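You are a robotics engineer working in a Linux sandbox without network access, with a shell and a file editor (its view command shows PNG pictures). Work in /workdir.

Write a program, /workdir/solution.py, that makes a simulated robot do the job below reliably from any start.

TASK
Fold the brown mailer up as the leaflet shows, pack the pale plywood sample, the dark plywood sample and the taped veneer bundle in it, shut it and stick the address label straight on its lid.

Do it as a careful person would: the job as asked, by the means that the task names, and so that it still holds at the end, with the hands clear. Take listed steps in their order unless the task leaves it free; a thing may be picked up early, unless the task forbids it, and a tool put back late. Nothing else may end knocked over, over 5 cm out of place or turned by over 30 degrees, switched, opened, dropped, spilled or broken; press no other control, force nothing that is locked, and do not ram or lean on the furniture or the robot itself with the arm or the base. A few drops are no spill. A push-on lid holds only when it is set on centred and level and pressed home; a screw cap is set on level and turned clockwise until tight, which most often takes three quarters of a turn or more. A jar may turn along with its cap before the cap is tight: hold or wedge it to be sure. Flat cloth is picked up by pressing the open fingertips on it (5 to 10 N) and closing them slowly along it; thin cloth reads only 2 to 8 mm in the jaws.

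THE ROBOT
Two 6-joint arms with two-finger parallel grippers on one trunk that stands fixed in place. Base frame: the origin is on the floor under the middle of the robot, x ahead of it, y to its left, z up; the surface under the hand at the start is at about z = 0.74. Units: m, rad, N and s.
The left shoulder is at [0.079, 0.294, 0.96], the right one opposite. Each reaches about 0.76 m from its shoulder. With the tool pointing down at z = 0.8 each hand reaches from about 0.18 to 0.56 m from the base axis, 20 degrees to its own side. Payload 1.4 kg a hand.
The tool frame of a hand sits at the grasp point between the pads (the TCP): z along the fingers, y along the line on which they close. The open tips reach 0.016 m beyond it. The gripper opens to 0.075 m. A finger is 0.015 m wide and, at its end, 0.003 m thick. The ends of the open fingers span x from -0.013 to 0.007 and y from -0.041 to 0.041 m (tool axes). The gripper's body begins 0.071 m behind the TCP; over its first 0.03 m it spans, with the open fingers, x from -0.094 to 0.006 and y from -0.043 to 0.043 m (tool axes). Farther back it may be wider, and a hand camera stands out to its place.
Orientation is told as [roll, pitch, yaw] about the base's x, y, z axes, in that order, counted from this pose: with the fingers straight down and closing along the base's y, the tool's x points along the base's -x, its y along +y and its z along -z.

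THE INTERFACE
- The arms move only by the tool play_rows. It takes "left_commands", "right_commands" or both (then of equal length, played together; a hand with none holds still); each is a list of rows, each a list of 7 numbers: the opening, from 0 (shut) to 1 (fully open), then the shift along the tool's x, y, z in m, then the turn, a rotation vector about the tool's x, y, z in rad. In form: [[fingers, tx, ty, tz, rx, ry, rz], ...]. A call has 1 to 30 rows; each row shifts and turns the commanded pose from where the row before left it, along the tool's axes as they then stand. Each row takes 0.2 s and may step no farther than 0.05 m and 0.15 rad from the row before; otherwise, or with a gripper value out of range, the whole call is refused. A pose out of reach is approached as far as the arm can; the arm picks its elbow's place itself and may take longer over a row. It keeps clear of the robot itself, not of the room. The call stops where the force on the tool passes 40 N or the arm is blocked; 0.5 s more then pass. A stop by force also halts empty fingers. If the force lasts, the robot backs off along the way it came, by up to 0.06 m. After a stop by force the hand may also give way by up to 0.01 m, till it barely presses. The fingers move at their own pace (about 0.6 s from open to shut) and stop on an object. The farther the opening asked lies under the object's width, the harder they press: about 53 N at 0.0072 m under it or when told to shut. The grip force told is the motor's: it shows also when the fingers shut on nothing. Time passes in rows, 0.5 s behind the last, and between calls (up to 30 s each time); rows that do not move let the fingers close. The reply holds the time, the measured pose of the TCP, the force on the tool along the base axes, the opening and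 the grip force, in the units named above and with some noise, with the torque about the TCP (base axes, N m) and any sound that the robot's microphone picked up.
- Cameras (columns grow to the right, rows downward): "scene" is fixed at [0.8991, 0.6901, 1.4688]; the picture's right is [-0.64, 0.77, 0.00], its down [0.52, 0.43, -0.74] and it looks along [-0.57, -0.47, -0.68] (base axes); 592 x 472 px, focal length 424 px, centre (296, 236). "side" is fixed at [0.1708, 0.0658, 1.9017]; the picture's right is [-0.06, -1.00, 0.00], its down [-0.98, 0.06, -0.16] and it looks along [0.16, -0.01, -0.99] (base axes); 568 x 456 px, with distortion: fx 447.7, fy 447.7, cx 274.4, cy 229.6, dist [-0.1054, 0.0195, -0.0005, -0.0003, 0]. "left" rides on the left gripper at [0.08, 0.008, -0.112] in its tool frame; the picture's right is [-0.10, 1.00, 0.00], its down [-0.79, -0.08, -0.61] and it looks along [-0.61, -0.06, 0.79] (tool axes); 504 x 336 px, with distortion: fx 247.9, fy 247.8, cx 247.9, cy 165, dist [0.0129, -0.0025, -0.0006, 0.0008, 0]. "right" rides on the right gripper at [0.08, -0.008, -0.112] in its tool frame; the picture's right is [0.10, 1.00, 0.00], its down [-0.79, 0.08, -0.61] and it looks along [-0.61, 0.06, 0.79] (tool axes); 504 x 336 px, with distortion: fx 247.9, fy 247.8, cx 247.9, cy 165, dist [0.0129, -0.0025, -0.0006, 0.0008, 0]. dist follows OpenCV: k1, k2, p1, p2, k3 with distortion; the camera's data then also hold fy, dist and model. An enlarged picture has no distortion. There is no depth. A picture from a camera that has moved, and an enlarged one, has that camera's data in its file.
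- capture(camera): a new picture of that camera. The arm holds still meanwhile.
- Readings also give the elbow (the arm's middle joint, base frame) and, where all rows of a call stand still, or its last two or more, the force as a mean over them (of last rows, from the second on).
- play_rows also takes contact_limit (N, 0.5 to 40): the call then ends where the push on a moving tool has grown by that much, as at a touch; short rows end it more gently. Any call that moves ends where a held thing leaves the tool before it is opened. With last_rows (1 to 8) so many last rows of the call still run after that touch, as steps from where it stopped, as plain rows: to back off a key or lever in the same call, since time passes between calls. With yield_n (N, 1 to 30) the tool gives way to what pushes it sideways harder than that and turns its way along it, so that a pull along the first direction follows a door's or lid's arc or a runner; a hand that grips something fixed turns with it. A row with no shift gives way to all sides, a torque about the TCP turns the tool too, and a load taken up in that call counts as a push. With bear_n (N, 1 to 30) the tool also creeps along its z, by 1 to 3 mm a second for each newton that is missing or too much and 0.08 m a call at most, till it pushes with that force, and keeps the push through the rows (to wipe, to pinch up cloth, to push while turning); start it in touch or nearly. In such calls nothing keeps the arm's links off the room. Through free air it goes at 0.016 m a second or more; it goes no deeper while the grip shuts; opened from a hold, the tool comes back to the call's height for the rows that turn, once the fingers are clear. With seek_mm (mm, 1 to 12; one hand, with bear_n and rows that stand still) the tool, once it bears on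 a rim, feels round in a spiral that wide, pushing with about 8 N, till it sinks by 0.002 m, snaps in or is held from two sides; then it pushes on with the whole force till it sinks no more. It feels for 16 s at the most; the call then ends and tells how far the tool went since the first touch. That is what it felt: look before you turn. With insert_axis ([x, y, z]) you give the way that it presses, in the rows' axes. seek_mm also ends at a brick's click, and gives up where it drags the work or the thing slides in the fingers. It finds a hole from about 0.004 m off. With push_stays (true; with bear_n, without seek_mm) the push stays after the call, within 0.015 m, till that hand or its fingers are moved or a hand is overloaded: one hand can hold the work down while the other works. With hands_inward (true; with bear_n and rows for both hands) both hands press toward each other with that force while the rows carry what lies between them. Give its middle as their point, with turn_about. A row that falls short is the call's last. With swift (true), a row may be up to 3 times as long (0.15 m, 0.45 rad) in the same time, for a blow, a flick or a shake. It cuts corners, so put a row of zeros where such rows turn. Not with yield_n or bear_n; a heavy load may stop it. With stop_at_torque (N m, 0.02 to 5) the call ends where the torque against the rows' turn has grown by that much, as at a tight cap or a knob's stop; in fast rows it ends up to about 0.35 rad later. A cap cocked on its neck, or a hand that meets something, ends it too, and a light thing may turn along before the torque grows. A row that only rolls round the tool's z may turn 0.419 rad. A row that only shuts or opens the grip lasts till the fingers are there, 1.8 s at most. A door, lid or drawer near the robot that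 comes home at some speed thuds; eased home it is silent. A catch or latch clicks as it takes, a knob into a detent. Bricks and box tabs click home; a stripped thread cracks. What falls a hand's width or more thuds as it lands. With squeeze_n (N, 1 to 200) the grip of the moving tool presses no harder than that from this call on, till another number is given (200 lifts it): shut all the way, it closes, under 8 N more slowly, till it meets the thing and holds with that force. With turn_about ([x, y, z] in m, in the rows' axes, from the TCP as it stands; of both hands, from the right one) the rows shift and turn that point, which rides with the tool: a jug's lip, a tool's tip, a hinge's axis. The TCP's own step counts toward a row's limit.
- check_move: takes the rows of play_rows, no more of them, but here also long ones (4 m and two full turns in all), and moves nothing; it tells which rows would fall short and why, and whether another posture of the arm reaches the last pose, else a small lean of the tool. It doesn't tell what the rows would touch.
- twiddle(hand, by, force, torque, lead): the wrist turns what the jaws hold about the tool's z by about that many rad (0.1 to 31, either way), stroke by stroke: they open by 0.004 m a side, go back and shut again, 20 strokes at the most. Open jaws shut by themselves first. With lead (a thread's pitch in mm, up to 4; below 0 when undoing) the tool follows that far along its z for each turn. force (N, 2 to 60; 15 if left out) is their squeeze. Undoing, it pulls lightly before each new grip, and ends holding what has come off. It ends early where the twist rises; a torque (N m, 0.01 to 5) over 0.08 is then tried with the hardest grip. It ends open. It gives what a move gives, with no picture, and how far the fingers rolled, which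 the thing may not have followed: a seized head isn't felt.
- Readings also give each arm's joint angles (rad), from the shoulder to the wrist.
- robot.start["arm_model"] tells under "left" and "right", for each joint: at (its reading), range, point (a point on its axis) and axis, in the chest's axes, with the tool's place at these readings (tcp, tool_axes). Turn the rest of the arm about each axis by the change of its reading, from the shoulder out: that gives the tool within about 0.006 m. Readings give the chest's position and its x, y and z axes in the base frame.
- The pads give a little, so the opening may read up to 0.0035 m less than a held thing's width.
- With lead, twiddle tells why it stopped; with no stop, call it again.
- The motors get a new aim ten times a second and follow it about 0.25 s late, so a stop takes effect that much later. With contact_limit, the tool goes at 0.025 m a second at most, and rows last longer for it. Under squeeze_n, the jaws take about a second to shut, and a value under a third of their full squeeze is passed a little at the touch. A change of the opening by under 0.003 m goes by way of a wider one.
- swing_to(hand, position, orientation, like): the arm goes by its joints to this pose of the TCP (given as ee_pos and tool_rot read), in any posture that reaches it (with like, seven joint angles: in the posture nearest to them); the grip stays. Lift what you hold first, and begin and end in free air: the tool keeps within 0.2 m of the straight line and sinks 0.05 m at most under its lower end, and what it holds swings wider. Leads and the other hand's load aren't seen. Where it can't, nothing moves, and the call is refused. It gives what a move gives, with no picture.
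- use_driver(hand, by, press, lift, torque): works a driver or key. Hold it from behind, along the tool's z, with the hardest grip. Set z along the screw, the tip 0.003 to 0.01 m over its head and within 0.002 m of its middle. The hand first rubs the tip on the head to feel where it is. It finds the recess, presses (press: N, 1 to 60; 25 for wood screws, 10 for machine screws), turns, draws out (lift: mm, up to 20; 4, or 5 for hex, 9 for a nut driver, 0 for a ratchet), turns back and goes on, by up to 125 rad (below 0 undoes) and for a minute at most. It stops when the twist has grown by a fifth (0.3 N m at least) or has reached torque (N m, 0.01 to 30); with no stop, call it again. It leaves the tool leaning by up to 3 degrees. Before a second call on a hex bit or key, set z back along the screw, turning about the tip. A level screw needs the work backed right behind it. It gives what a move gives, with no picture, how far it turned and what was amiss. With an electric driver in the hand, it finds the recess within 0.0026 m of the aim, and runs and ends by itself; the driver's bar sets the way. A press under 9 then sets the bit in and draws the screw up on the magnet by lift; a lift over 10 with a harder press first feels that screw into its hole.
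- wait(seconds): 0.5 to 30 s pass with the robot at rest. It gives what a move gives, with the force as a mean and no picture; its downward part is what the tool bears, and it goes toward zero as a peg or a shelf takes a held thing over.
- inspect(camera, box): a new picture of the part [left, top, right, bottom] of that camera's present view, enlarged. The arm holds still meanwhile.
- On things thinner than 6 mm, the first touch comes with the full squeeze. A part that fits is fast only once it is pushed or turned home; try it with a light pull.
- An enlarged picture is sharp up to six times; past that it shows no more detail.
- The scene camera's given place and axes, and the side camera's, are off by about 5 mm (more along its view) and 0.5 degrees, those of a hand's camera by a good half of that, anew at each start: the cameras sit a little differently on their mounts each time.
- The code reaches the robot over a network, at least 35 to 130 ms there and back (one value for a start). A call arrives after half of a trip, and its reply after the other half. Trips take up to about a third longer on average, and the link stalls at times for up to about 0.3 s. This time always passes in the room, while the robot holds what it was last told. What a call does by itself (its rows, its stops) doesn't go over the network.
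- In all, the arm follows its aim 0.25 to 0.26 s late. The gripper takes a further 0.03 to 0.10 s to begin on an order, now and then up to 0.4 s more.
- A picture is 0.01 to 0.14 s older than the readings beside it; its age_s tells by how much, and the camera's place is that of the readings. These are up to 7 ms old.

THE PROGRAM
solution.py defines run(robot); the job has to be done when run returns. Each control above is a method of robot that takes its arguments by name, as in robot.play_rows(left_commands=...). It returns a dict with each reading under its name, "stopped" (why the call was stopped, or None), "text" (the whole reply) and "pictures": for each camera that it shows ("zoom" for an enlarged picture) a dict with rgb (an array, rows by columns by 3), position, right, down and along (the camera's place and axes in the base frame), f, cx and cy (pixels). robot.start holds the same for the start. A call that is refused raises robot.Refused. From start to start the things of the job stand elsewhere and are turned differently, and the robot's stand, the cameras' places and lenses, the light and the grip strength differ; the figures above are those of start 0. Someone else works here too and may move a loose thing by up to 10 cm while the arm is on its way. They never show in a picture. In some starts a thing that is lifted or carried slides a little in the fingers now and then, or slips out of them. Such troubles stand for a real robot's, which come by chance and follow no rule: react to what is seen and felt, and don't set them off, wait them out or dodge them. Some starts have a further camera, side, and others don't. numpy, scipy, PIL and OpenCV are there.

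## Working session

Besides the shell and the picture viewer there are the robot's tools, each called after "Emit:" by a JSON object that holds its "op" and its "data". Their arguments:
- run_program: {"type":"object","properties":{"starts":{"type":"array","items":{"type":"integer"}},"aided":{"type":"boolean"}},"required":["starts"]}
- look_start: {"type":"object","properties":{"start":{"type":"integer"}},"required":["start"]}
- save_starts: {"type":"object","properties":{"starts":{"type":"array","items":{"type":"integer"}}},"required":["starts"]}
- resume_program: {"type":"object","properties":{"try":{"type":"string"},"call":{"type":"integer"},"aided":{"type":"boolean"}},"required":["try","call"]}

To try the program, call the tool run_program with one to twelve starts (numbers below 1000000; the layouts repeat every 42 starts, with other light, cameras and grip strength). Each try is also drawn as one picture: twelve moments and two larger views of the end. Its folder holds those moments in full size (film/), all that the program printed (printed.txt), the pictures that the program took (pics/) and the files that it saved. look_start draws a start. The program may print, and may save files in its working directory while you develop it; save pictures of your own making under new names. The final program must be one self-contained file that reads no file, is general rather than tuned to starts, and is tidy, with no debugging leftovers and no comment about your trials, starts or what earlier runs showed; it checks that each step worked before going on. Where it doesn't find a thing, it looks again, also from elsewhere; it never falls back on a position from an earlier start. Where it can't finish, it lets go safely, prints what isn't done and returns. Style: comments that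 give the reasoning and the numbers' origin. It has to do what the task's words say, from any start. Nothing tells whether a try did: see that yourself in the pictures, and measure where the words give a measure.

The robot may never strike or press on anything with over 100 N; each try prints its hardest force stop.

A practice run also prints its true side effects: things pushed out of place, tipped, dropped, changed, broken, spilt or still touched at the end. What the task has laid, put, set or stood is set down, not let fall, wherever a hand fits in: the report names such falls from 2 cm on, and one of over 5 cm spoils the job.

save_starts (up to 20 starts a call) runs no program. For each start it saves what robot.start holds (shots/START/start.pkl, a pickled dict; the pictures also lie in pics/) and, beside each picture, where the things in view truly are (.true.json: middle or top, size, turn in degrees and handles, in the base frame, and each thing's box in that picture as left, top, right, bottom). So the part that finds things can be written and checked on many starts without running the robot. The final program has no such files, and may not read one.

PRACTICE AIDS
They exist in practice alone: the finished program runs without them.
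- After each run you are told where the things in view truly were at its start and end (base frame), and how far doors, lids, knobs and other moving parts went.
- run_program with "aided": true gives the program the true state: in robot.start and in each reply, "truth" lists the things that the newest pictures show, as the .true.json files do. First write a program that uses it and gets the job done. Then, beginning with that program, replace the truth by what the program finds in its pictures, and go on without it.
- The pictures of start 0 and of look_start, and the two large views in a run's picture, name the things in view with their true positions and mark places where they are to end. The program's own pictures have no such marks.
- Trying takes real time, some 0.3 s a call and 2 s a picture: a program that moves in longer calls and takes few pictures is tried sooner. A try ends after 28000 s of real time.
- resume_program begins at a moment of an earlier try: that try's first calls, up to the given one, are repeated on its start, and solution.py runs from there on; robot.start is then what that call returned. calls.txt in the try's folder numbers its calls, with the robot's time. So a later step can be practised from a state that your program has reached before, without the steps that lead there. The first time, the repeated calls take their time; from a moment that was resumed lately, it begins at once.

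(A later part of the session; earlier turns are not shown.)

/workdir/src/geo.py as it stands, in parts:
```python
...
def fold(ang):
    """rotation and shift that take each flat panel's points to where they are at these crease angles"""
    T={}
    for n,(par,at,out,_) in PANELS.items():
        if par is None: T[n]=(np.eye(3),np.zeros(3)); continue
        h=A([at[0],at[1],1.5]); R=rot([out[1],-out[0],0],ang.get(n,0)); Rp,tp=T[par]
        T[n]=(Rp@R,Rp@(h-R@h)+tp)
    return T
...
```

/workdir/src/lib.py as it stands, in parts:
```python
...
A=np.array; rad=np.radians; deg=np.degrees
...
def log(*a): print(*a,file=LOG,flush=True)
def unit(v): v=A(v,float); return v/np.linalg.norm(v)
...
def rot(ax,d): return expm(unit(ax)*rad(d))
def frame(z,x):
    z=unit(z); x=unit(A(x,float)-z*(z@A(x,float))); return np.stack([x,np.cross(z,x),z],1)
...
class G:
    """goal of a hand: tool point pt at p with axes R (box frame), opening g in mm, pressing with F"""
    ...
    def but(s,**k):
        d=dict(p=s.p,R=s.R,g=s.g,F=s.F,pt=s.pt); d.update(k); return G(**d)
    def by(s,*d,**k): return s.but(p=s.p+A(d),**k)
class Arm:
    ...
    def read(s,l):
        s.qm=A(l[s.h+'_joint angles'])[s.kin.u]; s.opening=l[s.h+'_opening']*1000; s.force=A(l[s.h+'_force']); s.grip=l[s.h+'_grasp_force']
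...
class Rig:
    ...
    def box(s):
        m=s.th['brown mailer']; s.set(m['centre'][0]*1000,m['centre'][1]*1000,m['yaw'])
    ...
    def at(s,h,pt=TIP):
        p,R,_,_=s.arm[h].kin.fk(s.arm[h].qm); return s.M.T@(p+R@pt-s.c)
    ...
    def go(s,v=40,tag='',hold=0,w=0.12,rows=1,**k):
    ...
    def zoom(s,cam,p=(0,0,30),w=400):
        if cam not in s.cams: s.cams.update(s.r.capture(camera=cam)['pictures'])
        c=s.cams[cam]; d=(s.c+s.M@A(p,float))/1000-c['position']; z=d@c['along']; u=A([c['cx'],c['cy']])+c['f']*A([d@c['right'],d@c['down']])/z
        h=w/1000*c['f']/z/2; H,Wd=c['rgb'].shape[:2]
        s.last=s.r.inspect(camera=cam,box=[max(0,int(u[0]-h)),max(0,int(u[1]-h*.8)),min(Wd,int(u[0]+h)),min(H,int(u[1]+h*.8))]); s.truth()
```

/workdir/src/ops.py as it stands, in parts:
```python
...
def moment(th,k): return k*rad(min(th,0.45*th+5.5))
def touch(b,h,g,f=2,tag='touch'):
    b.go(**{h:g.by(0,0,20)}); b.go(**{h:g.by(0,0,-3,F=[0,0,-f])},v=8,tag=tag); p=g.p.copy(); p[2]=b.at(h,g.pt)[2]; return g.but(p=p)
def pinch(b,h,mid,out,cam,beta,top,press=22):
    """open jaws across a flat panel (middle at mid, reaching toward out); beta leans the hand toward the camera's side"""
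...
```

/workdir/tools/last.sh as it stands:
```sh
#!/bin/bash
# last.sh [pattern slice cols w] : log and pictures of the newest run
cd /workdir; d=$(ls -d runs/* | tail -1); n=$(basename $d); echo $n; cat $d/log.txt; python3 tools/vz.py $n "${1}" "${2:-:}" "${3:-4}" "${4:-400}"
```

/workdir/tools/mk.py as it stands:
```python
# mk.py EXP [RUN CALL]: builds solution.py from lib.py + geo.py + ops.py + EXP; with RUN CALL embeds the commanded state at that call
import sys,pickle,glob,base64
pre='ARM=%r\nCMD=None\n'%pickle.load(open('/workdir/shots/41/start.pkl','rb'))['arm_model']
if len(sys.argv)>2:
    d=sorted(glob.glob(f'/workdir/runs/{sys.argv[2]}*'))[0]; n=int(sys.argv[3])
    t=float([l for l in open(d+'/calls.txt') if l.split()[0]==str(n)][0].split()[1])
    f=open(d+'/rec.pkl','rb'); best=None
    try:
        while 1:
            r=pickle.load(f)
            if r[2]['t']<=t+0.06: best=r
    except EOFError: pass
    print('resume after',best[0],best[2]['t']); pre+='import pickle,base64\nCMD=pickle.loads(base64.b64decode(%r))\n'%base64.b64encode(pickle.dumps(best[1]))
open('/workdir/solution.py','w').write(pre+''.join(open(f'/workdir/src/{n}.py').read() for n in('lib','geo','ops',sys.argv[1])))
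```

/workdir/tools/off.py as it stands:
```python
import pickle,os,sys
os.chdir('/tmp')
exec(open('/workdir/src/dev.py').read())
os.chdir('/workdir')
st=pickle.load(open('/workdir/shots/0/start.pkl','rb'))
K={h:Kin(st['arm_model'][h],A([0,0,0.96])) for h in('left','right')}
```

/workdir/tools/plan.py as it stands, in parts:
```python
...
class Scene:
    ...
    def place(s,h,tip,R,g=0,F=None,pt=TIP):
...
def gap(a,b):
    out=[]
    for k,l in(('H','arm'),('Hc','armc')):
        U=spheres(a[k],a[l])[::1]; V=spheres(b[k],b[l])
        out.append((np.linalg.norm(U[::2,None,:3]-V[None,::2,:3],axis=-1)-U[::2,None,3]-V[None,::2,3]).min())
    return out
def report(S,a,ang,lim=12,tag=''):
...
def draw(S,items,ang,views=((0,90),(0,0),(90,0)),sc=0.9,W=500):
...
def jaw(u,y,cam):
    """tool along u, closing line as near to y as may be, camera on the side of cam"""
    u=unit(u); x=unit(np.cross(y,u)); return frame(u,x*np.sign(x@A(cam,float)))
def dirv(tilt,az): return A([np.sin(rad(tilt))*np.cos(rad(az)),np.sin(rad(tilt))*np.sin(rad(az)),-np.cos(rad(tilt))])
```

View /workdir/view/s.png

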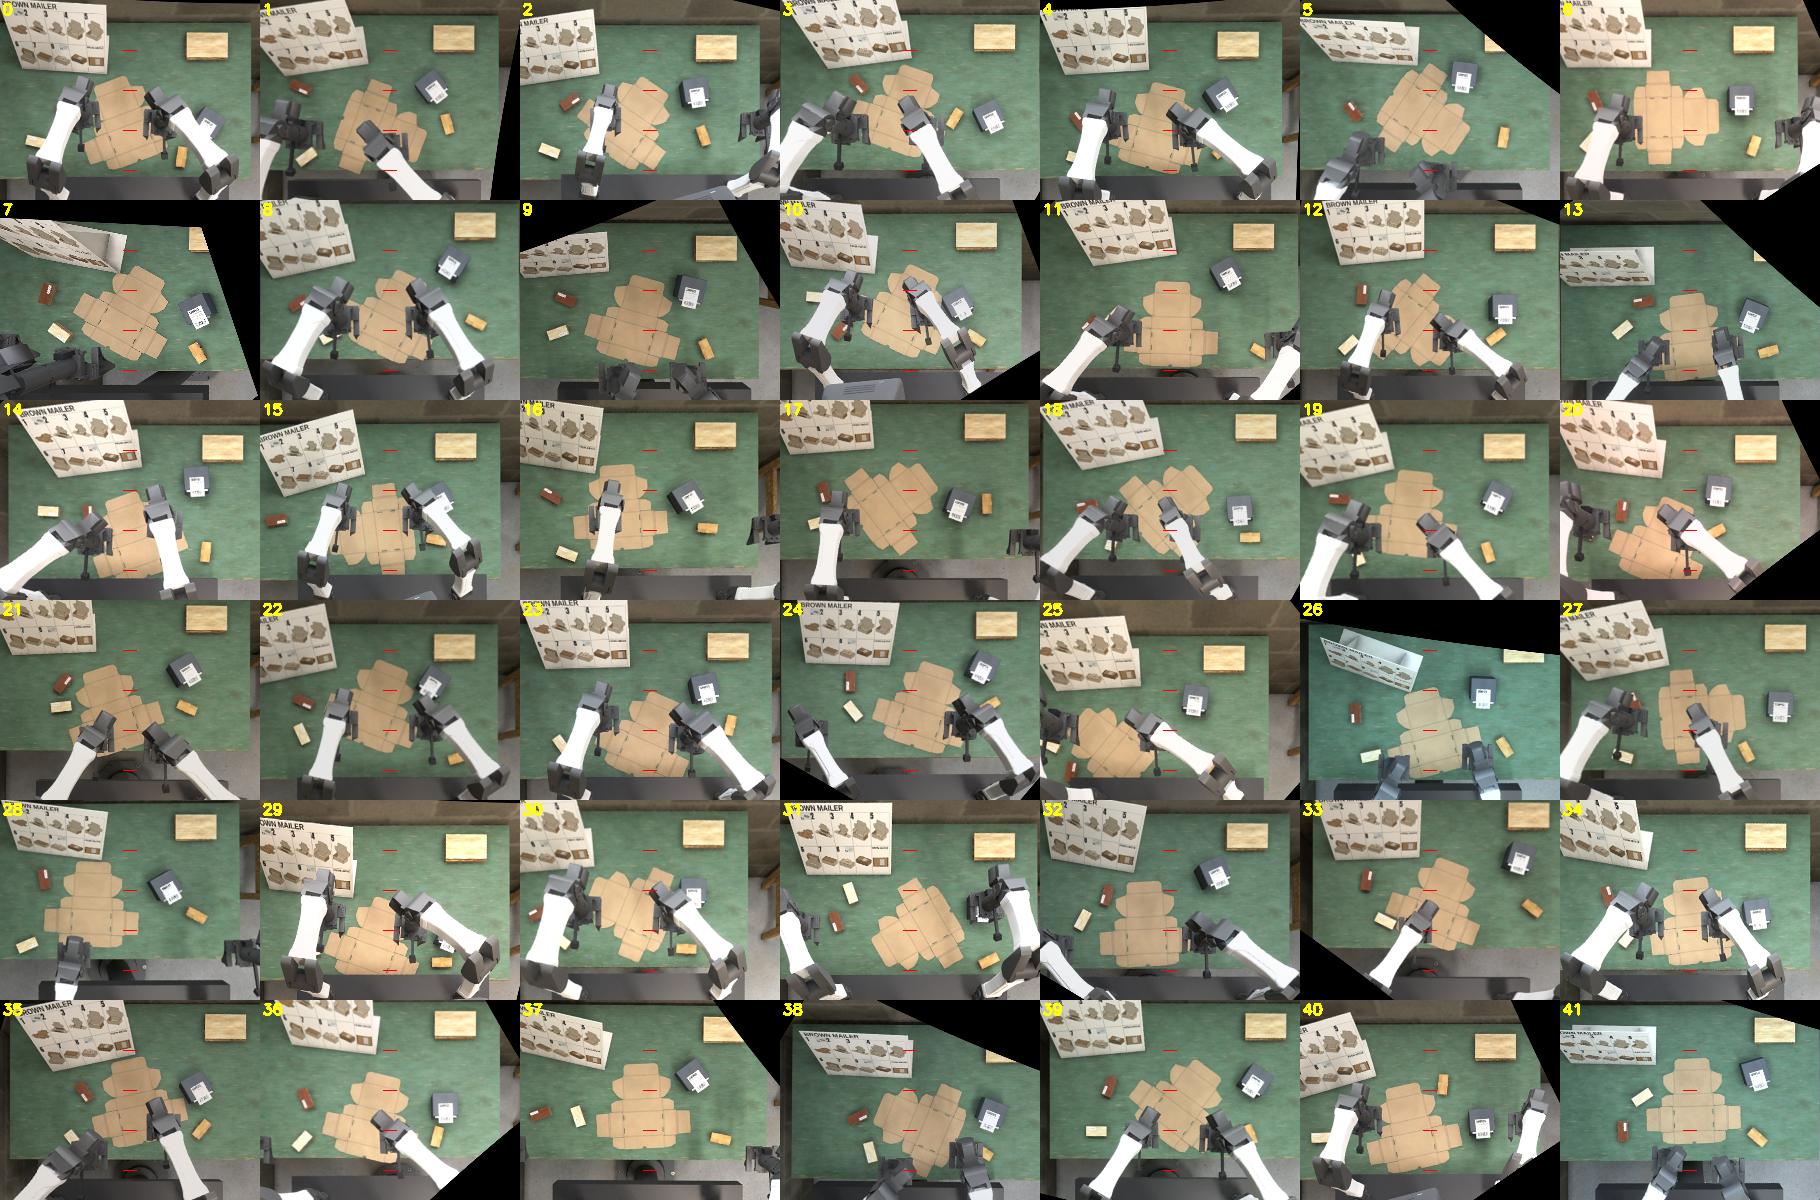

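```bash
cd /workdir; cat > /tmp/t.py <<'EOF'
exec(open('/workdir/tools/plan.py').read())
def arc(n,th,x,r,off=0):
    R,t=fold({n:th})[n]; s=-1 if n=='fw' else 1
    return R@A([x,s*(61.5+r),-off])+t,R[:,2]
for cx,cy,yaw in((0.36,0,-110),(0.36,0,-95)):
  S=Scene(cx,cy,yaw); print(cx,cy,yaw)
  a=S.place('right',[120,200,0],frame(dirv(15,90),[0,-1,0]),1,[0,0,-22]); print('pinch',report(S,a,{},3))
  L=S.place('left',[-20,-10,3],frame(dirv(30,30),[-1,-1,0]),0,[0,0,-25]); print(report(S,L,{'fw':75,'bw':90}))
  its=[]
  for p,tilt,az,ang in(([152,195,6],55,200,{'rlw':20}),([135,180,50],55,205,{'rlw':28,'bw':15}),(25,55,210,{'rlw':28}),(45,58,215,{'rlw':15}),(70,55,215,{'rlw':10}),(95,45,215,{'rlw':10}),(120,35,200,{'rlw':10}),(145,20,180,{'rlw':10})):
    F=None
    if not isinstance(p,list): ang['bw']=p; F=arc('bw',p,0,0)[1]*0.5*rad(.45*p+5.5)/.055; p=arc('bw',p,75,55,3)[0]
    ang['fw']=75
    u=dirv(tilt,az); a=S.place('right',p,jaw(u,[0,0.3,1],[0,-1,0]),0,F); print('  ',ang.get('bw'),report(S,a,ang,6),np.round(gap(L,a)))
    if ang.get('bw') in(25,70): its.append(draw(S,[a,L],ang))
  if yaw==-110: cv2.imwrite('view/s.png',np.vstack(its))
EOF
python3 /tmp/t.py
```

```text
0.36 0 -110
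pinch  R jm52@4 f+:table-2 f+:l-1 f-:table-2 
 L jm55@3 f+:table-1 f+:base-1 f-:table-0 f-:base-1 body:l-1 cam:lfe5 
   None  R jm31@4 f+:table4 f-:table2 body:table-9  [235. 287.]
   15  R jm22@4 f+:rlw-1 f-:rlw1  [201. 263.]
   25  R jm31@5 f+:bw-1 f+:l1 f+:rlw-1 f-:bw-1 f-:l3 f-:rbe2 f-:rlw-1 body:l1 body:tf-1 body:rlw-1  [130. 168.]
   45  R jm27@4 f+:bw-1 f+:l0 f+:rlw-1 f-:bw-1 f-:l0 f-:rbe2 f-:rlw-1 body:l-1 body:rlw-1  [116. 156.]
   70  R jm31@4 f+:bw-1 f+:l-1 f+:rlw0 f-:bw-1 f-:l-1 f-:rbe5 f-:rlw1 body:rlw2  [ 99. 135.]
   95  R jm38@4 f+:bw-1 f+:l-1 f-:bw-1 f-:l0 f-:rlw5  [ 83. 111.]
   120  R jm53@5 f+:bw-1 f+:l1 f-:bw-1 f-:l-0 f-:rlw6  [ 73. 100.]
   145  R jm31@6 f+:bw1 f+:l2 f-:bw-0 f-:l0  [ 49. 109.]
0.36 0 -95
pinch  R jm42@4 f+:table-2 f+:l-1 f-:table-2 
 L jm49@3 f+:table-1 f+:base-1 f-:table-0 f-:base-1 body:l-1 cam:lfe5 
   None  R UNREACH 37 jm14@4 f+:table4 f-:table2 body:table-0  [215. 270.]
   15  R UNREACH 53 jm11@4 f+:rlw5  [190. 258.]
   25  R UNREACH 9 jm0@4 f+:bw1 f+:l-1 f+:rlw-1 f-:bw4 f-:l-0 f-:rlw-1 body:l-1 body:tf-0 body:rlw-1  [137. 192.]
   45  R UNREACH 19 jm0@3 body:l4 body:rlw-1  [144. 198.]
   70  R UNREACH 14 jm0@4 f+:bw5 f+:l6 f-:bw6  [104. 168.]
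   95  R jm11@4 f+:bw-1 f+:l-1 f-:bw-1 f-:l0 f-:rlw5  [ 83. 124.]
   120  R jm39@4 f+:bw-1 f+:l1 f-:bw-1 f-:l-0 f-:rlw6  [ 73. 109.]
   145  R jm49@6 f+:bw1 f+:l2 f-:bw-0 f-:l0  [ 49. 109.]
```

View /workdir/view/s.png

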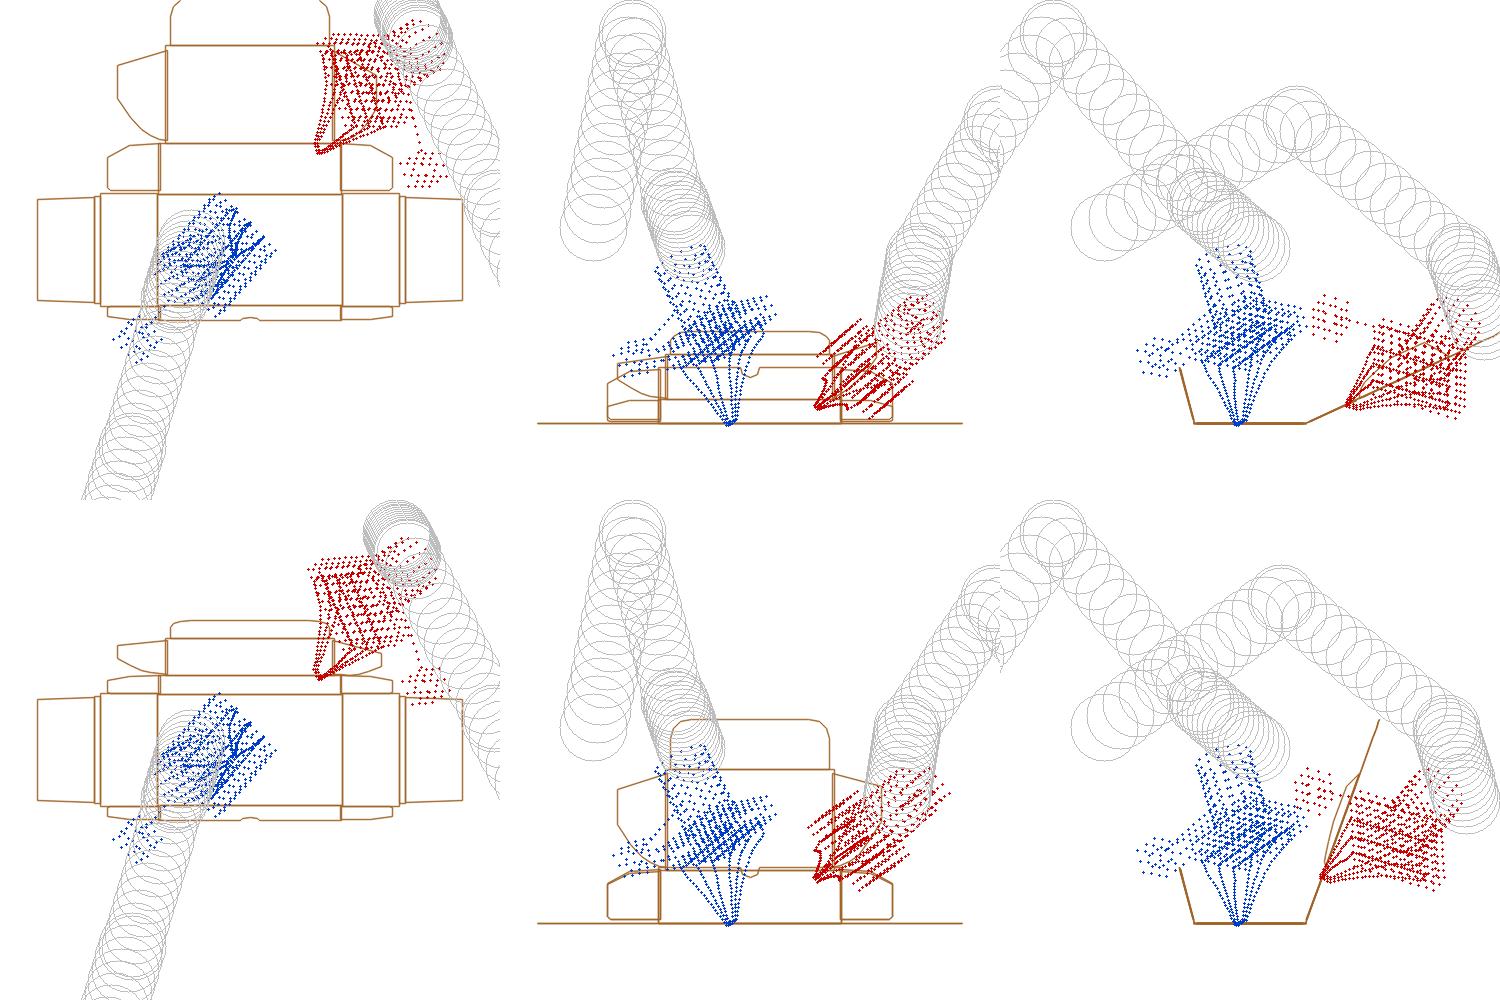

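```bash
cd /workdir; cat >> src/ops.py <<'EOF'
def drag(b,x,y,yaw,pts=((-90,0),(90,0)),N=9):
    """both hands press the blank and carry it to a new place"""
    c0,y0=b.c.copy(),b.yaw; c1=A([x,y,TABLE]); H=dict(zip(('left','right'),pts)); g={}
    Rw={'left':frame(dirv(20,-55),[-.57,.82,0]),'right':frame(dirv(20,55),[-.57,-.82,0])}
    g={h:G([*p,3],b.M.T@Rw[h],0) for h,p in H.items()}
    b.go(**{h:g[h].by(0,0,90) for h in H}); b.go(**{h:g[h].by(0,0,20) for h in H})
    b.go(**{h:g[h].by(0,0,-3,F=[0,0,-2]) for h in H},v=8,tag='touch'); z={h:b.at(h)[2] for h in H}
    path={h:[] for h in H}; n=max(1,int(abs(yaw-y0)/8))
    for h,p in H.items():
        W=lambda u:b.M.T@(c0+(c1-c0)*u+rot(Z,y0+(yaw-y0)*u)@A([*p,z[h]])-c0)
        for u in np.arange(n+1)/n:
            d=unit(W(u+.01)-W(u-.01)); path[h].append(g[h].but(p=W(u),F=-N*Z+.3*N*d))
    b.go(**path,v=12,tag='drag')
    b.go(**{h:[path[h][-1].but(F=[0,0,0]),path[h][-1].by(0,0,90,F=[0,0,0])] for h in H},tag='up'); b.box()
EOF
cat > src/x3.py <<'EOF'
def run(robot):
    b=Rig(robot); b.box()
    drag(b,350,0,-100); log(b.c,b.yaw)
    b.go(left=G([-200,-80,200],frame(-Z,[-.5,-.87,0]),0),right=G([120,200,100],frame(dirv(15,90),-Y),75))
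    for i in range(4):
        b.box(); pinch(b,'right',(120,200),X,-Y,15,36)
        if b.ang['rlw']>14: break
    else: return
    b.box(); H=G([-10,-45,3],jaw(dirv(40,50),Y,-X),0)
    def RR(tilt,az): return jaw(dirv(tilt,az),Z,-Y)
    b.go(left=H.by(0,0,60),right=G([165,195,50],RR(52,188),0),tag='above')
    H=touch(b,'left',H); b.go(left=H.but(F=[0,0,-25]),tag='hold')
    g=touch(b,'right',G([155,195,5],RR(52,188),0)); b.go(right=[g.by(0,0,4),g.by(-19,0,6)],v=5,tag='under')
    b.go(right=G([132,180,60],RR(60,188),0,[0,0,1]),v=8,tag='lift'); b.zoom('scene',(80,120,50))
    b.go(right=G([84,140,36],RR(62,190),0,[0,0,1]),v=8,tag='slide'); b.zoom('scene',(80,120,50))
    for th,r,tilt,az in((45,75,60,190),(60,58,58,192),(80,52,55,195),(100,52,50,195),(120,52,42,195),(135,52,35,190),(148,52,30,190)):
        p,n=arc('bw',th,75,r,5)
        b.go(right=G(p,RR(tilt,az),0,n*moment(th,.5)/r*1000),v=8,tag=f'a{th}')
        if th in(60,100,148): b.zoom('scene',(50,50,80),450)
    b.go(right=[G(arc('bw',th,75,52,5)[0],RR(50,195),0) for th in(120,90,60)],v=15,tag='back')
    b.go(right=G([190,120,100],RR(50,190),0),tag='off'); b.zoom('scene',(0,50,80),500)
EOF
python3 tools/mk.py x3
```

```text
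(no output)
```

Emit:
{"op": "run_program", "data": {"starts": [11], "aided": true}}

```text
start 11: the program crashed; ended at 21 s after 11 calls; force stops 0; side effects: sample box lid is still touched; sample box right dust is still touched; picture: runs/031_start11/film.png
truly, at the start (base frame, m): brown mailer middle [0.336, -0.01, 0.741], turned -92.0 degrees; pale plywood sample middle [0.466, 0.264, 0.749], turned -44.0 degrees; brown mailer inside top [0.34, -0.01, 0.743], turned -92.0 degrees; dark plywood sample middle [0.421, 0.385, 0.749], turned 136.0 degrees; taped veneer bundle middle [0.285, -0.457, 0.749], turned -121.0 degrees; address label middle [0.626, -0.303, 0.815], turned -61.0 degrees; brown mailer left outer wall middle [0.34, 0.125, 0.741], turned to 0.0 degrees (shut 90.0, open 0.0); brown mailer left wall top middle [0.341, 0.16, 0.741], turned to 0.0 degrees (shut 90.0, open 0.0); brown mailer left front ear middle [0.248, 0.12, 0.741], turned to -0.0 degrees (shut 90.0, open 0.0); brown mailer left inner wall middle [0.343, 0.194, 0.741], turned to 0.0 degrees (shut 90.0, open 0.0); brown mailer left back ear middle [0.432, 0.114, 0.741], turned to 0.0 degrees (shut 90.0, open 0.0); brown mailer front wall middle [0.243, -0.007, 0.741], turned to 0.0 degrees (shut 90.0, open 0.0); brown mailer back wall middle [0.429, -0.013, 0.741], turned to -0.0 degrees (shut 90.0, open 0.0); brown mailer left lid wing middle [0.525, 0.099, 0.741], turned to 0.0 degrees (shut 90.0, open 0.0); brown mailer lid middle [0.52, -0.016, 0.741], turned to -0.0 degrees (shut 90.0, open 0.0); brown mailer right front ear middle [0.24, -0.134, 0.741], turned to -0.0 degrees (shut 90.0, open 0.0)
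truly, at the end (base frame, m): brown mailer middle [0.337, -0.013, 0.742], turned -93.0 degrees; pale plywood sample middle [0.466, 0.264, 0.749], turned -44.0 degrees; brown mailer inside top [0.341, -0.014, 0.743], turned -93.0 degrees; dark plywood sample middle [0.421, 0.385, 0.749], turned 136.0 degrees; taped veneer bundle middle [0.285, -0.457, 0.749], turned -121.0 degrees; address label middle [0.626, -0.303, 0.815], turned -61.0 degrees; brown mailer right lid wing middle [0.517, -0.138, 0.744], turned to 5.4 degrees (shut 90.0, open 0.0); brown mailer right back ear middle [0.422, -0.145, 0.742], turned to 0.2 degrees (shut 90.0, open 0.0); brown mailer lid middle [0.521, -0.023, 0.741], turned to 0.0 degrees (shut 90.0, open 0.0); brown mailer tuck flap middle [0.609, -0.027, 0.742], turned to 0.2 degrees (shut 90.0, open 0.0); brown mailer back wall middle [0.43, -0.018, 0.742], turned to -0.1 degrees (shut 90.0, open 0.0); brown mailer right outer wall middle [0.33, -0.148, 0.742], turned to 0.0 degrees (shut 90.0, open 0.0); brown mailer right wall top middle [0.329, -0.183, 0.742], turned to -0.0 degrees (shut 90.0, open 0.0); label feeder middle [0.659, -0.284, 0.777], turned -61.0 degrees; brown mailer right inner wall middle [0.327, -0.217, 0.742], turned to -0.0 degrees (shut 90.0, open 0.0); brown mailer left front ear middle [0.252, 0.119, 0.742], turned to 0.0 degrees (shut 90.0, open 0.0)
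truly, parts that move: brown mailer left outer wall turns from 90 (shut) to 0 (open) degrees: 0 at the start, 0 to 0 on the way, 0 at the end; brown mailer left wall top turns from 90 (shut) to 0 (open) degrees: 0 at the start, 0 to 0 on the way, -0 at the end; brown mailer left front ear turns from 90 (shut) to 0 (open) degrees: -0 at the start, -0 to -0 on the way, 0 at the end; brown mailer left inner wall turns from 90 (shut) to 0 (open) degrees: 0 at the start, 0 to 0 on the way, -0 at the end; brown mailer left back ear turns from 90 (shut) to 0 (open) degrees: 0 at the start, 0 to 0 on the way, 0 at the end; brown mailer front wall turns from 90 (shut) to 0 (open) degrees: 0 at the start, 0 to 0 on the way, 0 at the end; brown mailer back wall turns from 90 (shut) to 0 (open) degrees: -0 at the start, -0.1 to -0 on the way, -0.1 at the end; brown mailer left lid wing turns from 90 (shut) to 0 (open) degrees: 0 at the start, 0 to 0 on the way, 0 at the end
Traceback (most recent call last):
  File "solution.py", line 192, in run
    b.box(); pinch(b,'right',(120,200),X,-Y,15,36)
             ~~~~~^^^^^^^^^^^^^^^^^^^^^^^^^^^^^^^^
  File "solution.py", line 170, in pinch
    b.go(**{h:g},rows=5,tag='shift'); g=g.but(R=RR(top)); b.go(**{h:g},w=.028,tag='tilt'); o=b.arm[h].opening
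                                                          ~~~~^^^^^^^^^^^^^^^^^^^^^^^^^^^
  File "solution.py", line 85, in go
    if e>3: raise Short(f'{tag} {h} ik {e:.0f} leg {i} {deg(q).round()}')
            ^^^^^^^^^^^^^^^^^^^^^^^^^^^^^^^^^^^^^^^^^^^^^^^^^^^^^^^^^^^^^
<run_path>.Short: tilt right ik 4 leg 0 [ 29.  88.  11.  83. 124.  28.]
```

```bash
cd /workdir; tools/last.sh zoom : 3 500
```

```text
031_start11
touch 4.9 L[-93 -7 4] d[-3 -7 4] F[-0 -2 11] o0 R[93 -6 5] d[3 -6 5] F[1 -3 11] o0 box[0 0 1]0/0 
drag 6.5 L[-95 -4 4] d[5 -30 -0] F[1 -8 15] o0 R[92 -7 4] d[13 -8 -0] F[5 -2 13] o0 box[0 0 1]0/0 
up 8.0 L[-99 25 93] d[1 -1 -1] F[-1 -2 -1] o0 R[84 2 95] d[5 1 0] F[-0 0 -1] o0 box[-0 1 2]0/0 
[337. -10. 740.] -92.0
touch 12.6 R[122 197 4] d[2 -3 4] F[2 -2 7] o75 box[0 0 2]0/0 
press 14.0 R[122 194 -0] d[2 -6 -4] F[0 1 21] o75 box[0 0 2]0/0 
close 19.7 R[121 193 -0] d[1 -7 -4] F[-1 1 21] o60 box[3 0 2]-1/0 
shift 21.3 R[90 192 1] d[1 -8 -1] F[1 -1 24] o60 box[3 0 2]-1/0 rlw=5
0
```

```bash
cd /workdir && ls src tools && wc -l src/* tools/*
```

```text
src:
dev.py
geo.py
kin.py
lib.py
ops.py
x0.py
x1.py
x2.py
x3.py

tools:
last.sh
mk.py
off.py
parts.py
plan.py
rec.py
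summ.py
vz.py
  115 src/dev.py
   28 src/geo.py
   26 src/kin.py
  126 src/lib.py
   30 src/ops.py
   47 src/x0.py
   41 src/x1.py
   19 src/x2.py
   21 src/x3.py
    3 tools/last.sh
   14 tools/mk.py
    6 tools/off.py
   16 tools/parts.py
   93 tools/plan.py
    6 tools/rec.py
   10 tools/summ.py
   29 tools/vz.py
  630 total
```

```bash
cd /workdir && cat src/lib.py
```

```text
import numpy as np, cv2, time, pickle, os
from scipy.spatial.transform import Rotation as Rot
np.set_printoptions(precision=3,suppress=True,linewidth=200)
A=np.array; rad=np.radians; deg=np.degrees
LOG=open('log.txt','w'); REC=open('rec.pkl','wb')
def log(*a): print(*a,file=LOG,flush=True)
def unit(v): v=A(v,float); return v/np.linalg.norm(v)
def expm(v): return cv2.Rodrigues(A(v,float))[0]
def logm(R): return Rot.from_matrix(R).as_rotvec()
def rot(ax,d): return expm(unit(ax)*rad(d))
def frame(z,x):
    z=unit(z); x=unit(A(x,float)-z*(z@A(x,float))); return np.stack([x,np.cross(z,x),z],1)
def jaw(u,y,cam):
    u=unit(u); x=unit(np.cross(y,u)); return frame(u,x*np.sign(x@A(cam,float)))
def dirv(tilt,az): return A([np.sin(rad(tilt))*np.cos(rad(az)),np.sin(rad(tilt))*np.sin(rad(az)),-np.cos(rad(tilt))])
X,Y,Z=np.eye(3)
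TIP=A([-3.,0,16]); KJ=A([80,80,80,10,10,10.]); DEAD=rad([.24,.68,.42,.3,.4,.4]); TABLE=740.
class Short(Exception): pass
class Kin:
    def __init__(s,m,chest):
        u=[i for i,(a,b) in enumerate(m['range']) if b>a]; s.u=u
        s.at=A(m['at'])[u]; s.lim=A(m['range'])[u]; s.pt=(A(m['point'])[u]+chest)*1000; s.ax=A([unit(m['axis'][i]) for i in u])
        s.p0=(A(m['tcp'])+chest)*1000; s.R0=Rot.from_matrix(A(m['tool_axes']).T).as_matrix()
        s.K=[np.cross(np.eye(3),a) for a in s.ax]; s.K2=[k@k for k in s.K]
    def fk(s,q):
        R=np.eye(3); t=np.zeros(3); P=np.empty((6,3)); W=np.empty((6,3))
        for i in range(6):
            P[i]=R@s.pt[i]+t; W[i]=R@s.ax[i]; d=q[i]-s.at[i]
            R=R@(np.eye(3)+np.sin(d)*s.K[i]+(1-np.cos(d))*s.K2[i]); t=P[i]-R@s.pt[i]
        return R@s.p0+t,R@s.R0,P,W
    def ik(s,p,R,q,n=40):
        q=q.copy()
        for it in range(n):
            a,Q,P,W=s.fk(q); e=np.r_[p-a,200*cv2.Rodrigues(R@Q.T)[0].ravel()]
            if e@e<.01: break
            J=np.vstack([np.cross(W,a-P).T,200*W.T]); d=J.T@np.linalg.solve(J@J.T+100*np.eye(6),e)
            q=np.clip(q+d*min(1,0.5/np.abs(d).max()),s.lim[:,0]+.01,s.lim[:,1]-.01)
        return q,np.linalg.norm(e)
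class G:
    """goal of a hand: tool point pt at p with axes R (box frame), opening g in mm, pressing with F"""
    def __init__(s,p,R,g=0,F=(0,0,0),pt=TIP): s.p=A(p,float); s.R=R; s.g=g; s.F=A(F,float); s.pt=A(pt,float)
    def but(s,**k):
        d=dict(p=s.p,R=s.R,g=s.g,F=s.F,pt=s.pt); d.update(k); return G(**d)
    def by(s,*d,**k): return s.but(p=s.p+A(d),**k)
class Arm:
    def __init__(s,h,start):
        s.h=h; s.kin=Kin(start['arm_model'][h] if 'arm_model' in start else ARM[h],A([0,0,0.96])); s.read(start); s.g=s.opening; s.rest()
    def read(s,l):
        s.qm=A(l[s.h+'_joint angles'])[s.kin.u]; s.opening=l[s.h+'_opening']*1000; s.force=A(l[s.h+'_force']); s.grip=l[s.h+'_grasp_force']
    def rest(s):
        s.q=s.qm.copy(); s.qc=s.qm.copy(); s.F=np.zeros(3); s.play=np.zeros(6); s.bias=np.zeros(6); s.pt=TIP
    def state(s): return {k:getattr(s,k) for k in('q','qc','F','play','bias','pt','g')}
class Rig:
    def __init__(s,robot):
        s.r=robot; s.last=robot.start; s.arm={h:Arm(h,robot.start) for h in('left','right')}; s.th={}; s.ang={}
        for h,st in (CMD or {}).items(): s.arm[h].__dict__.update(st)
        s.cams=dict(robot.start['pictures']); s.truth()
    def truth(s):
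        for t in s.last.get('truth',[]):
            s.th[t['name']]=t
            if 'now' in t: s.ang[''.join(w[0] for w in t['name'].split()[2:])]=t['now']
    def box(s):
        m=s.th['brown mailer']; s.set(m['centre'][0]*1000,m['centre'][1]*1000,m['yaw'])
    def set(s,x,y,yaw): s.c=A([x,y,TABLE]); s.yaw=yaw; s.M=rot(Z,yaw)
    def at(s,h,pt=TIP):
        p,R,_,_=s.arm[h].kin.fk(s.arm[h].qm); return s.M.T@(p+R@pt-s.c)
    def axes(s,h): return s.M.T@s.arm[h].kin.fk(s.arm[h].qm)[1]
    def trim(s,h,gain=1.):
        a=s.arm[h]; a.bias=a.bias+gain*(a.q-a.qm)
    def go(s,v=40,tag='',hold=0,w=0.12,rows=1,**k):
        T={h:k.pop(h) for h in('left','right') if h in k}; T={h:(g if isinstance(g,list) else [g]) for h,g in T.items()}
        seq={h:[] for h in T}; cur={h:s.arm[h].state() for h in T}
        for i in range(max(map(len,T.values()))):
            n=rows; leg={}
            for h,gs in T.items():
                g=gs[min(i,len(gs)-1)]; c=cur[h]; p,R,_,_=s.arm[h].kin.fk(c['q']); p=p+R@g.pt
                dp=s.c+s.M@g.p-p; dr=logm(R.T@s.M@g.R); dF=s.M@g.F-c['F']; leg[h]=(g,p,R,dp,dr,dF,c['F'],c['g'],c['pt'])
                n=max(n,int(np.ceil(max(np.linalg.norm(dp)/v,np.linalg.norm(dr)/w,np.linalg.norm(dF)/5)-1e-3)))
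            for h,(g,p,R,dp,dr,dF,F0,g0,pt0) in leg.items():
                kin=s.arm[h].kin
                for j in range(1,n+1):
                    u=j/n; c=cur[h]; Q=R@expm(dr*u); P=p+dp*u; q,e=kin.ik(P-Q@g.pt,Q,c['q'])
                    if e>3: raise Short(f'{tag} {h} ik {e:.0f} leg {i} {deg(q).round()}')
                    _,_,O,W=kin.fk(q); F=F0+dF*u; play=np.clip(c['play']+2*(q-c['q']),-DEAD,DEAD)
                    qc=np.clip(q+play+c['bias']+np.cross(W,P+Q@(pt0-g.pt)*(1-u)-O)@F/1000/KJ,kin.lim[:,0]+.005,kin.lim[:,1]-.005)
                    cur[h]=dict(q=q,qc=qc,F=F,play=play,bias=c['bias'],pt=g.pt,g=g0+(g.g-g0)*u); seq[h].append(cur[h])
        for h in seq: seq[h]+=[seq[h][-1]]*hold
        steps=[]; prev={h:s.arm[h].state() for h in T}
        for i in range(len(seq[h])):
            ends={h:(s.arm[h].kin.fk(prev[h]['qc']),s.arm[h].kin.fk(seq[h][i]['qc'])) for h in T}
            n=int(np.ceil(max(max(np.linalg.norm(b[0]-a[0])/48,np.linalg.norm(logm(a[1].T@b[1]))/.145,1e-3) for a,b in ends.values())))
            for j in range(1,n+1): steps.append({h:dict(seq[h][i],qc=prev[h]['qc']+(seq[h][i]['qc']-prev[h]['qc'])*j/n) for h in T})
            prev={h:seq[h][i] for h in T}
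        for i in range(0,len(steps),30):
            kw={h+'_commands':[] for h in T}
            for st in steps[i:i+30]:
                for h,c in st.items():
                    a=s.arm[h]; p,R,_,_=a.kin.fk(a.qc); p1,R1,_,_=a.kin.fk(c['qc']); a.__dict__.update(c)
                    kw[h+'_commands'].append([float(np.clip(c['g']/75,0,1)),*(R.T@(p1-p)/1000),*logm(R.T@R1)])
            s.last=s.r.play_rows(**kw,**k); s.truth()
            for a in s.arm.values(): a.read(s.last)
            extra=[l for l in s.last['text'].split('\n') if len(l)>100 or not l.startswith(('t:','left_','right_','chest','left joints','right joints','stops so far'))]
            if extra: log('   !!',extra)
            reset=any('commanded pose is now' in l for l in extra)
            if reset:
                for h in s.arm: s.arm[h].rest()
            pickle.dump((tag,{h:a.state() for h,a in s.arm.items()},{a:b for a,b in s.last.items() if a!='pictures'}),REC); REC.flush()
            if reset:
                if 'held thing' in s.last['stopped']: return s.go(v=v,tag=tag,hold=hold,w=w,**{h:g[-1] for h,g in T.items()},**k)
                break
            if any('reach' in l for l in extra): raise Short('short')
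        if tag: s.show(tag,T)
    def show(s,tag='',T=('left','right')):
        o=f"{tag} {s.last['t']}"; f=lambda v:' '.join(f'{x:.0f}' for x in v)
        for h in T:
            a=s.arm[h]; p,R,_,_=a.kin.fk(a.q); t=s.at(h,a.pt)
            o+=f" {h[0].upper()}[{f(t)}] d[{f(t-s.M.T@(p+R@a.pt-s.c))}] F[{f(s.M.T@a.force)}] o{a.opening:.0f}"
        if 'brown mailer' in s.th:
            m=s.th['brown mailer']; o+=f" box[{f(s.M.T@(A(m['centre'])*1000-s.c))}]{m['yaw']-s.yaw:.0f}/{m['tilt']}"
        old=getattr(s,'shown',{}); log(o,' '.join(f'{k}={v:.0f}' for k,v in sorted(s.ang.items()) if abs(v-old.get(k,0))>0.9))
        s.shown={k:(v if abs(v-old.get(k,0))>0.9 else old.get(k,0)) for k,v in s.ang.items()}
    def zoom(s,cam,p=(0,0,30),w=400):
        if cam not in s.cams: s.cams.update(s.r.capture(camera=cam)['pictures'])
        c=s.cams[cam]; d=(s.c+s.M@A(p,float))/1000-c['position']; z=d@c['along']; u=A([c['cx'],c['cy']])+c['f']*A([d@c['right'],d@c['down']])/z
        h=w/1000*c['f']/z/2; H,Wd=c['rgb'].shape[:2]
        s.last=s.r.inspect(camera=cam,box=[max(0,int(u[0]-h)),max(0,int(u[1]-h*.8)),min(Wd,int(u[0]+h)),min(H,int(u[1]+h*.8))]); s.truth()
```

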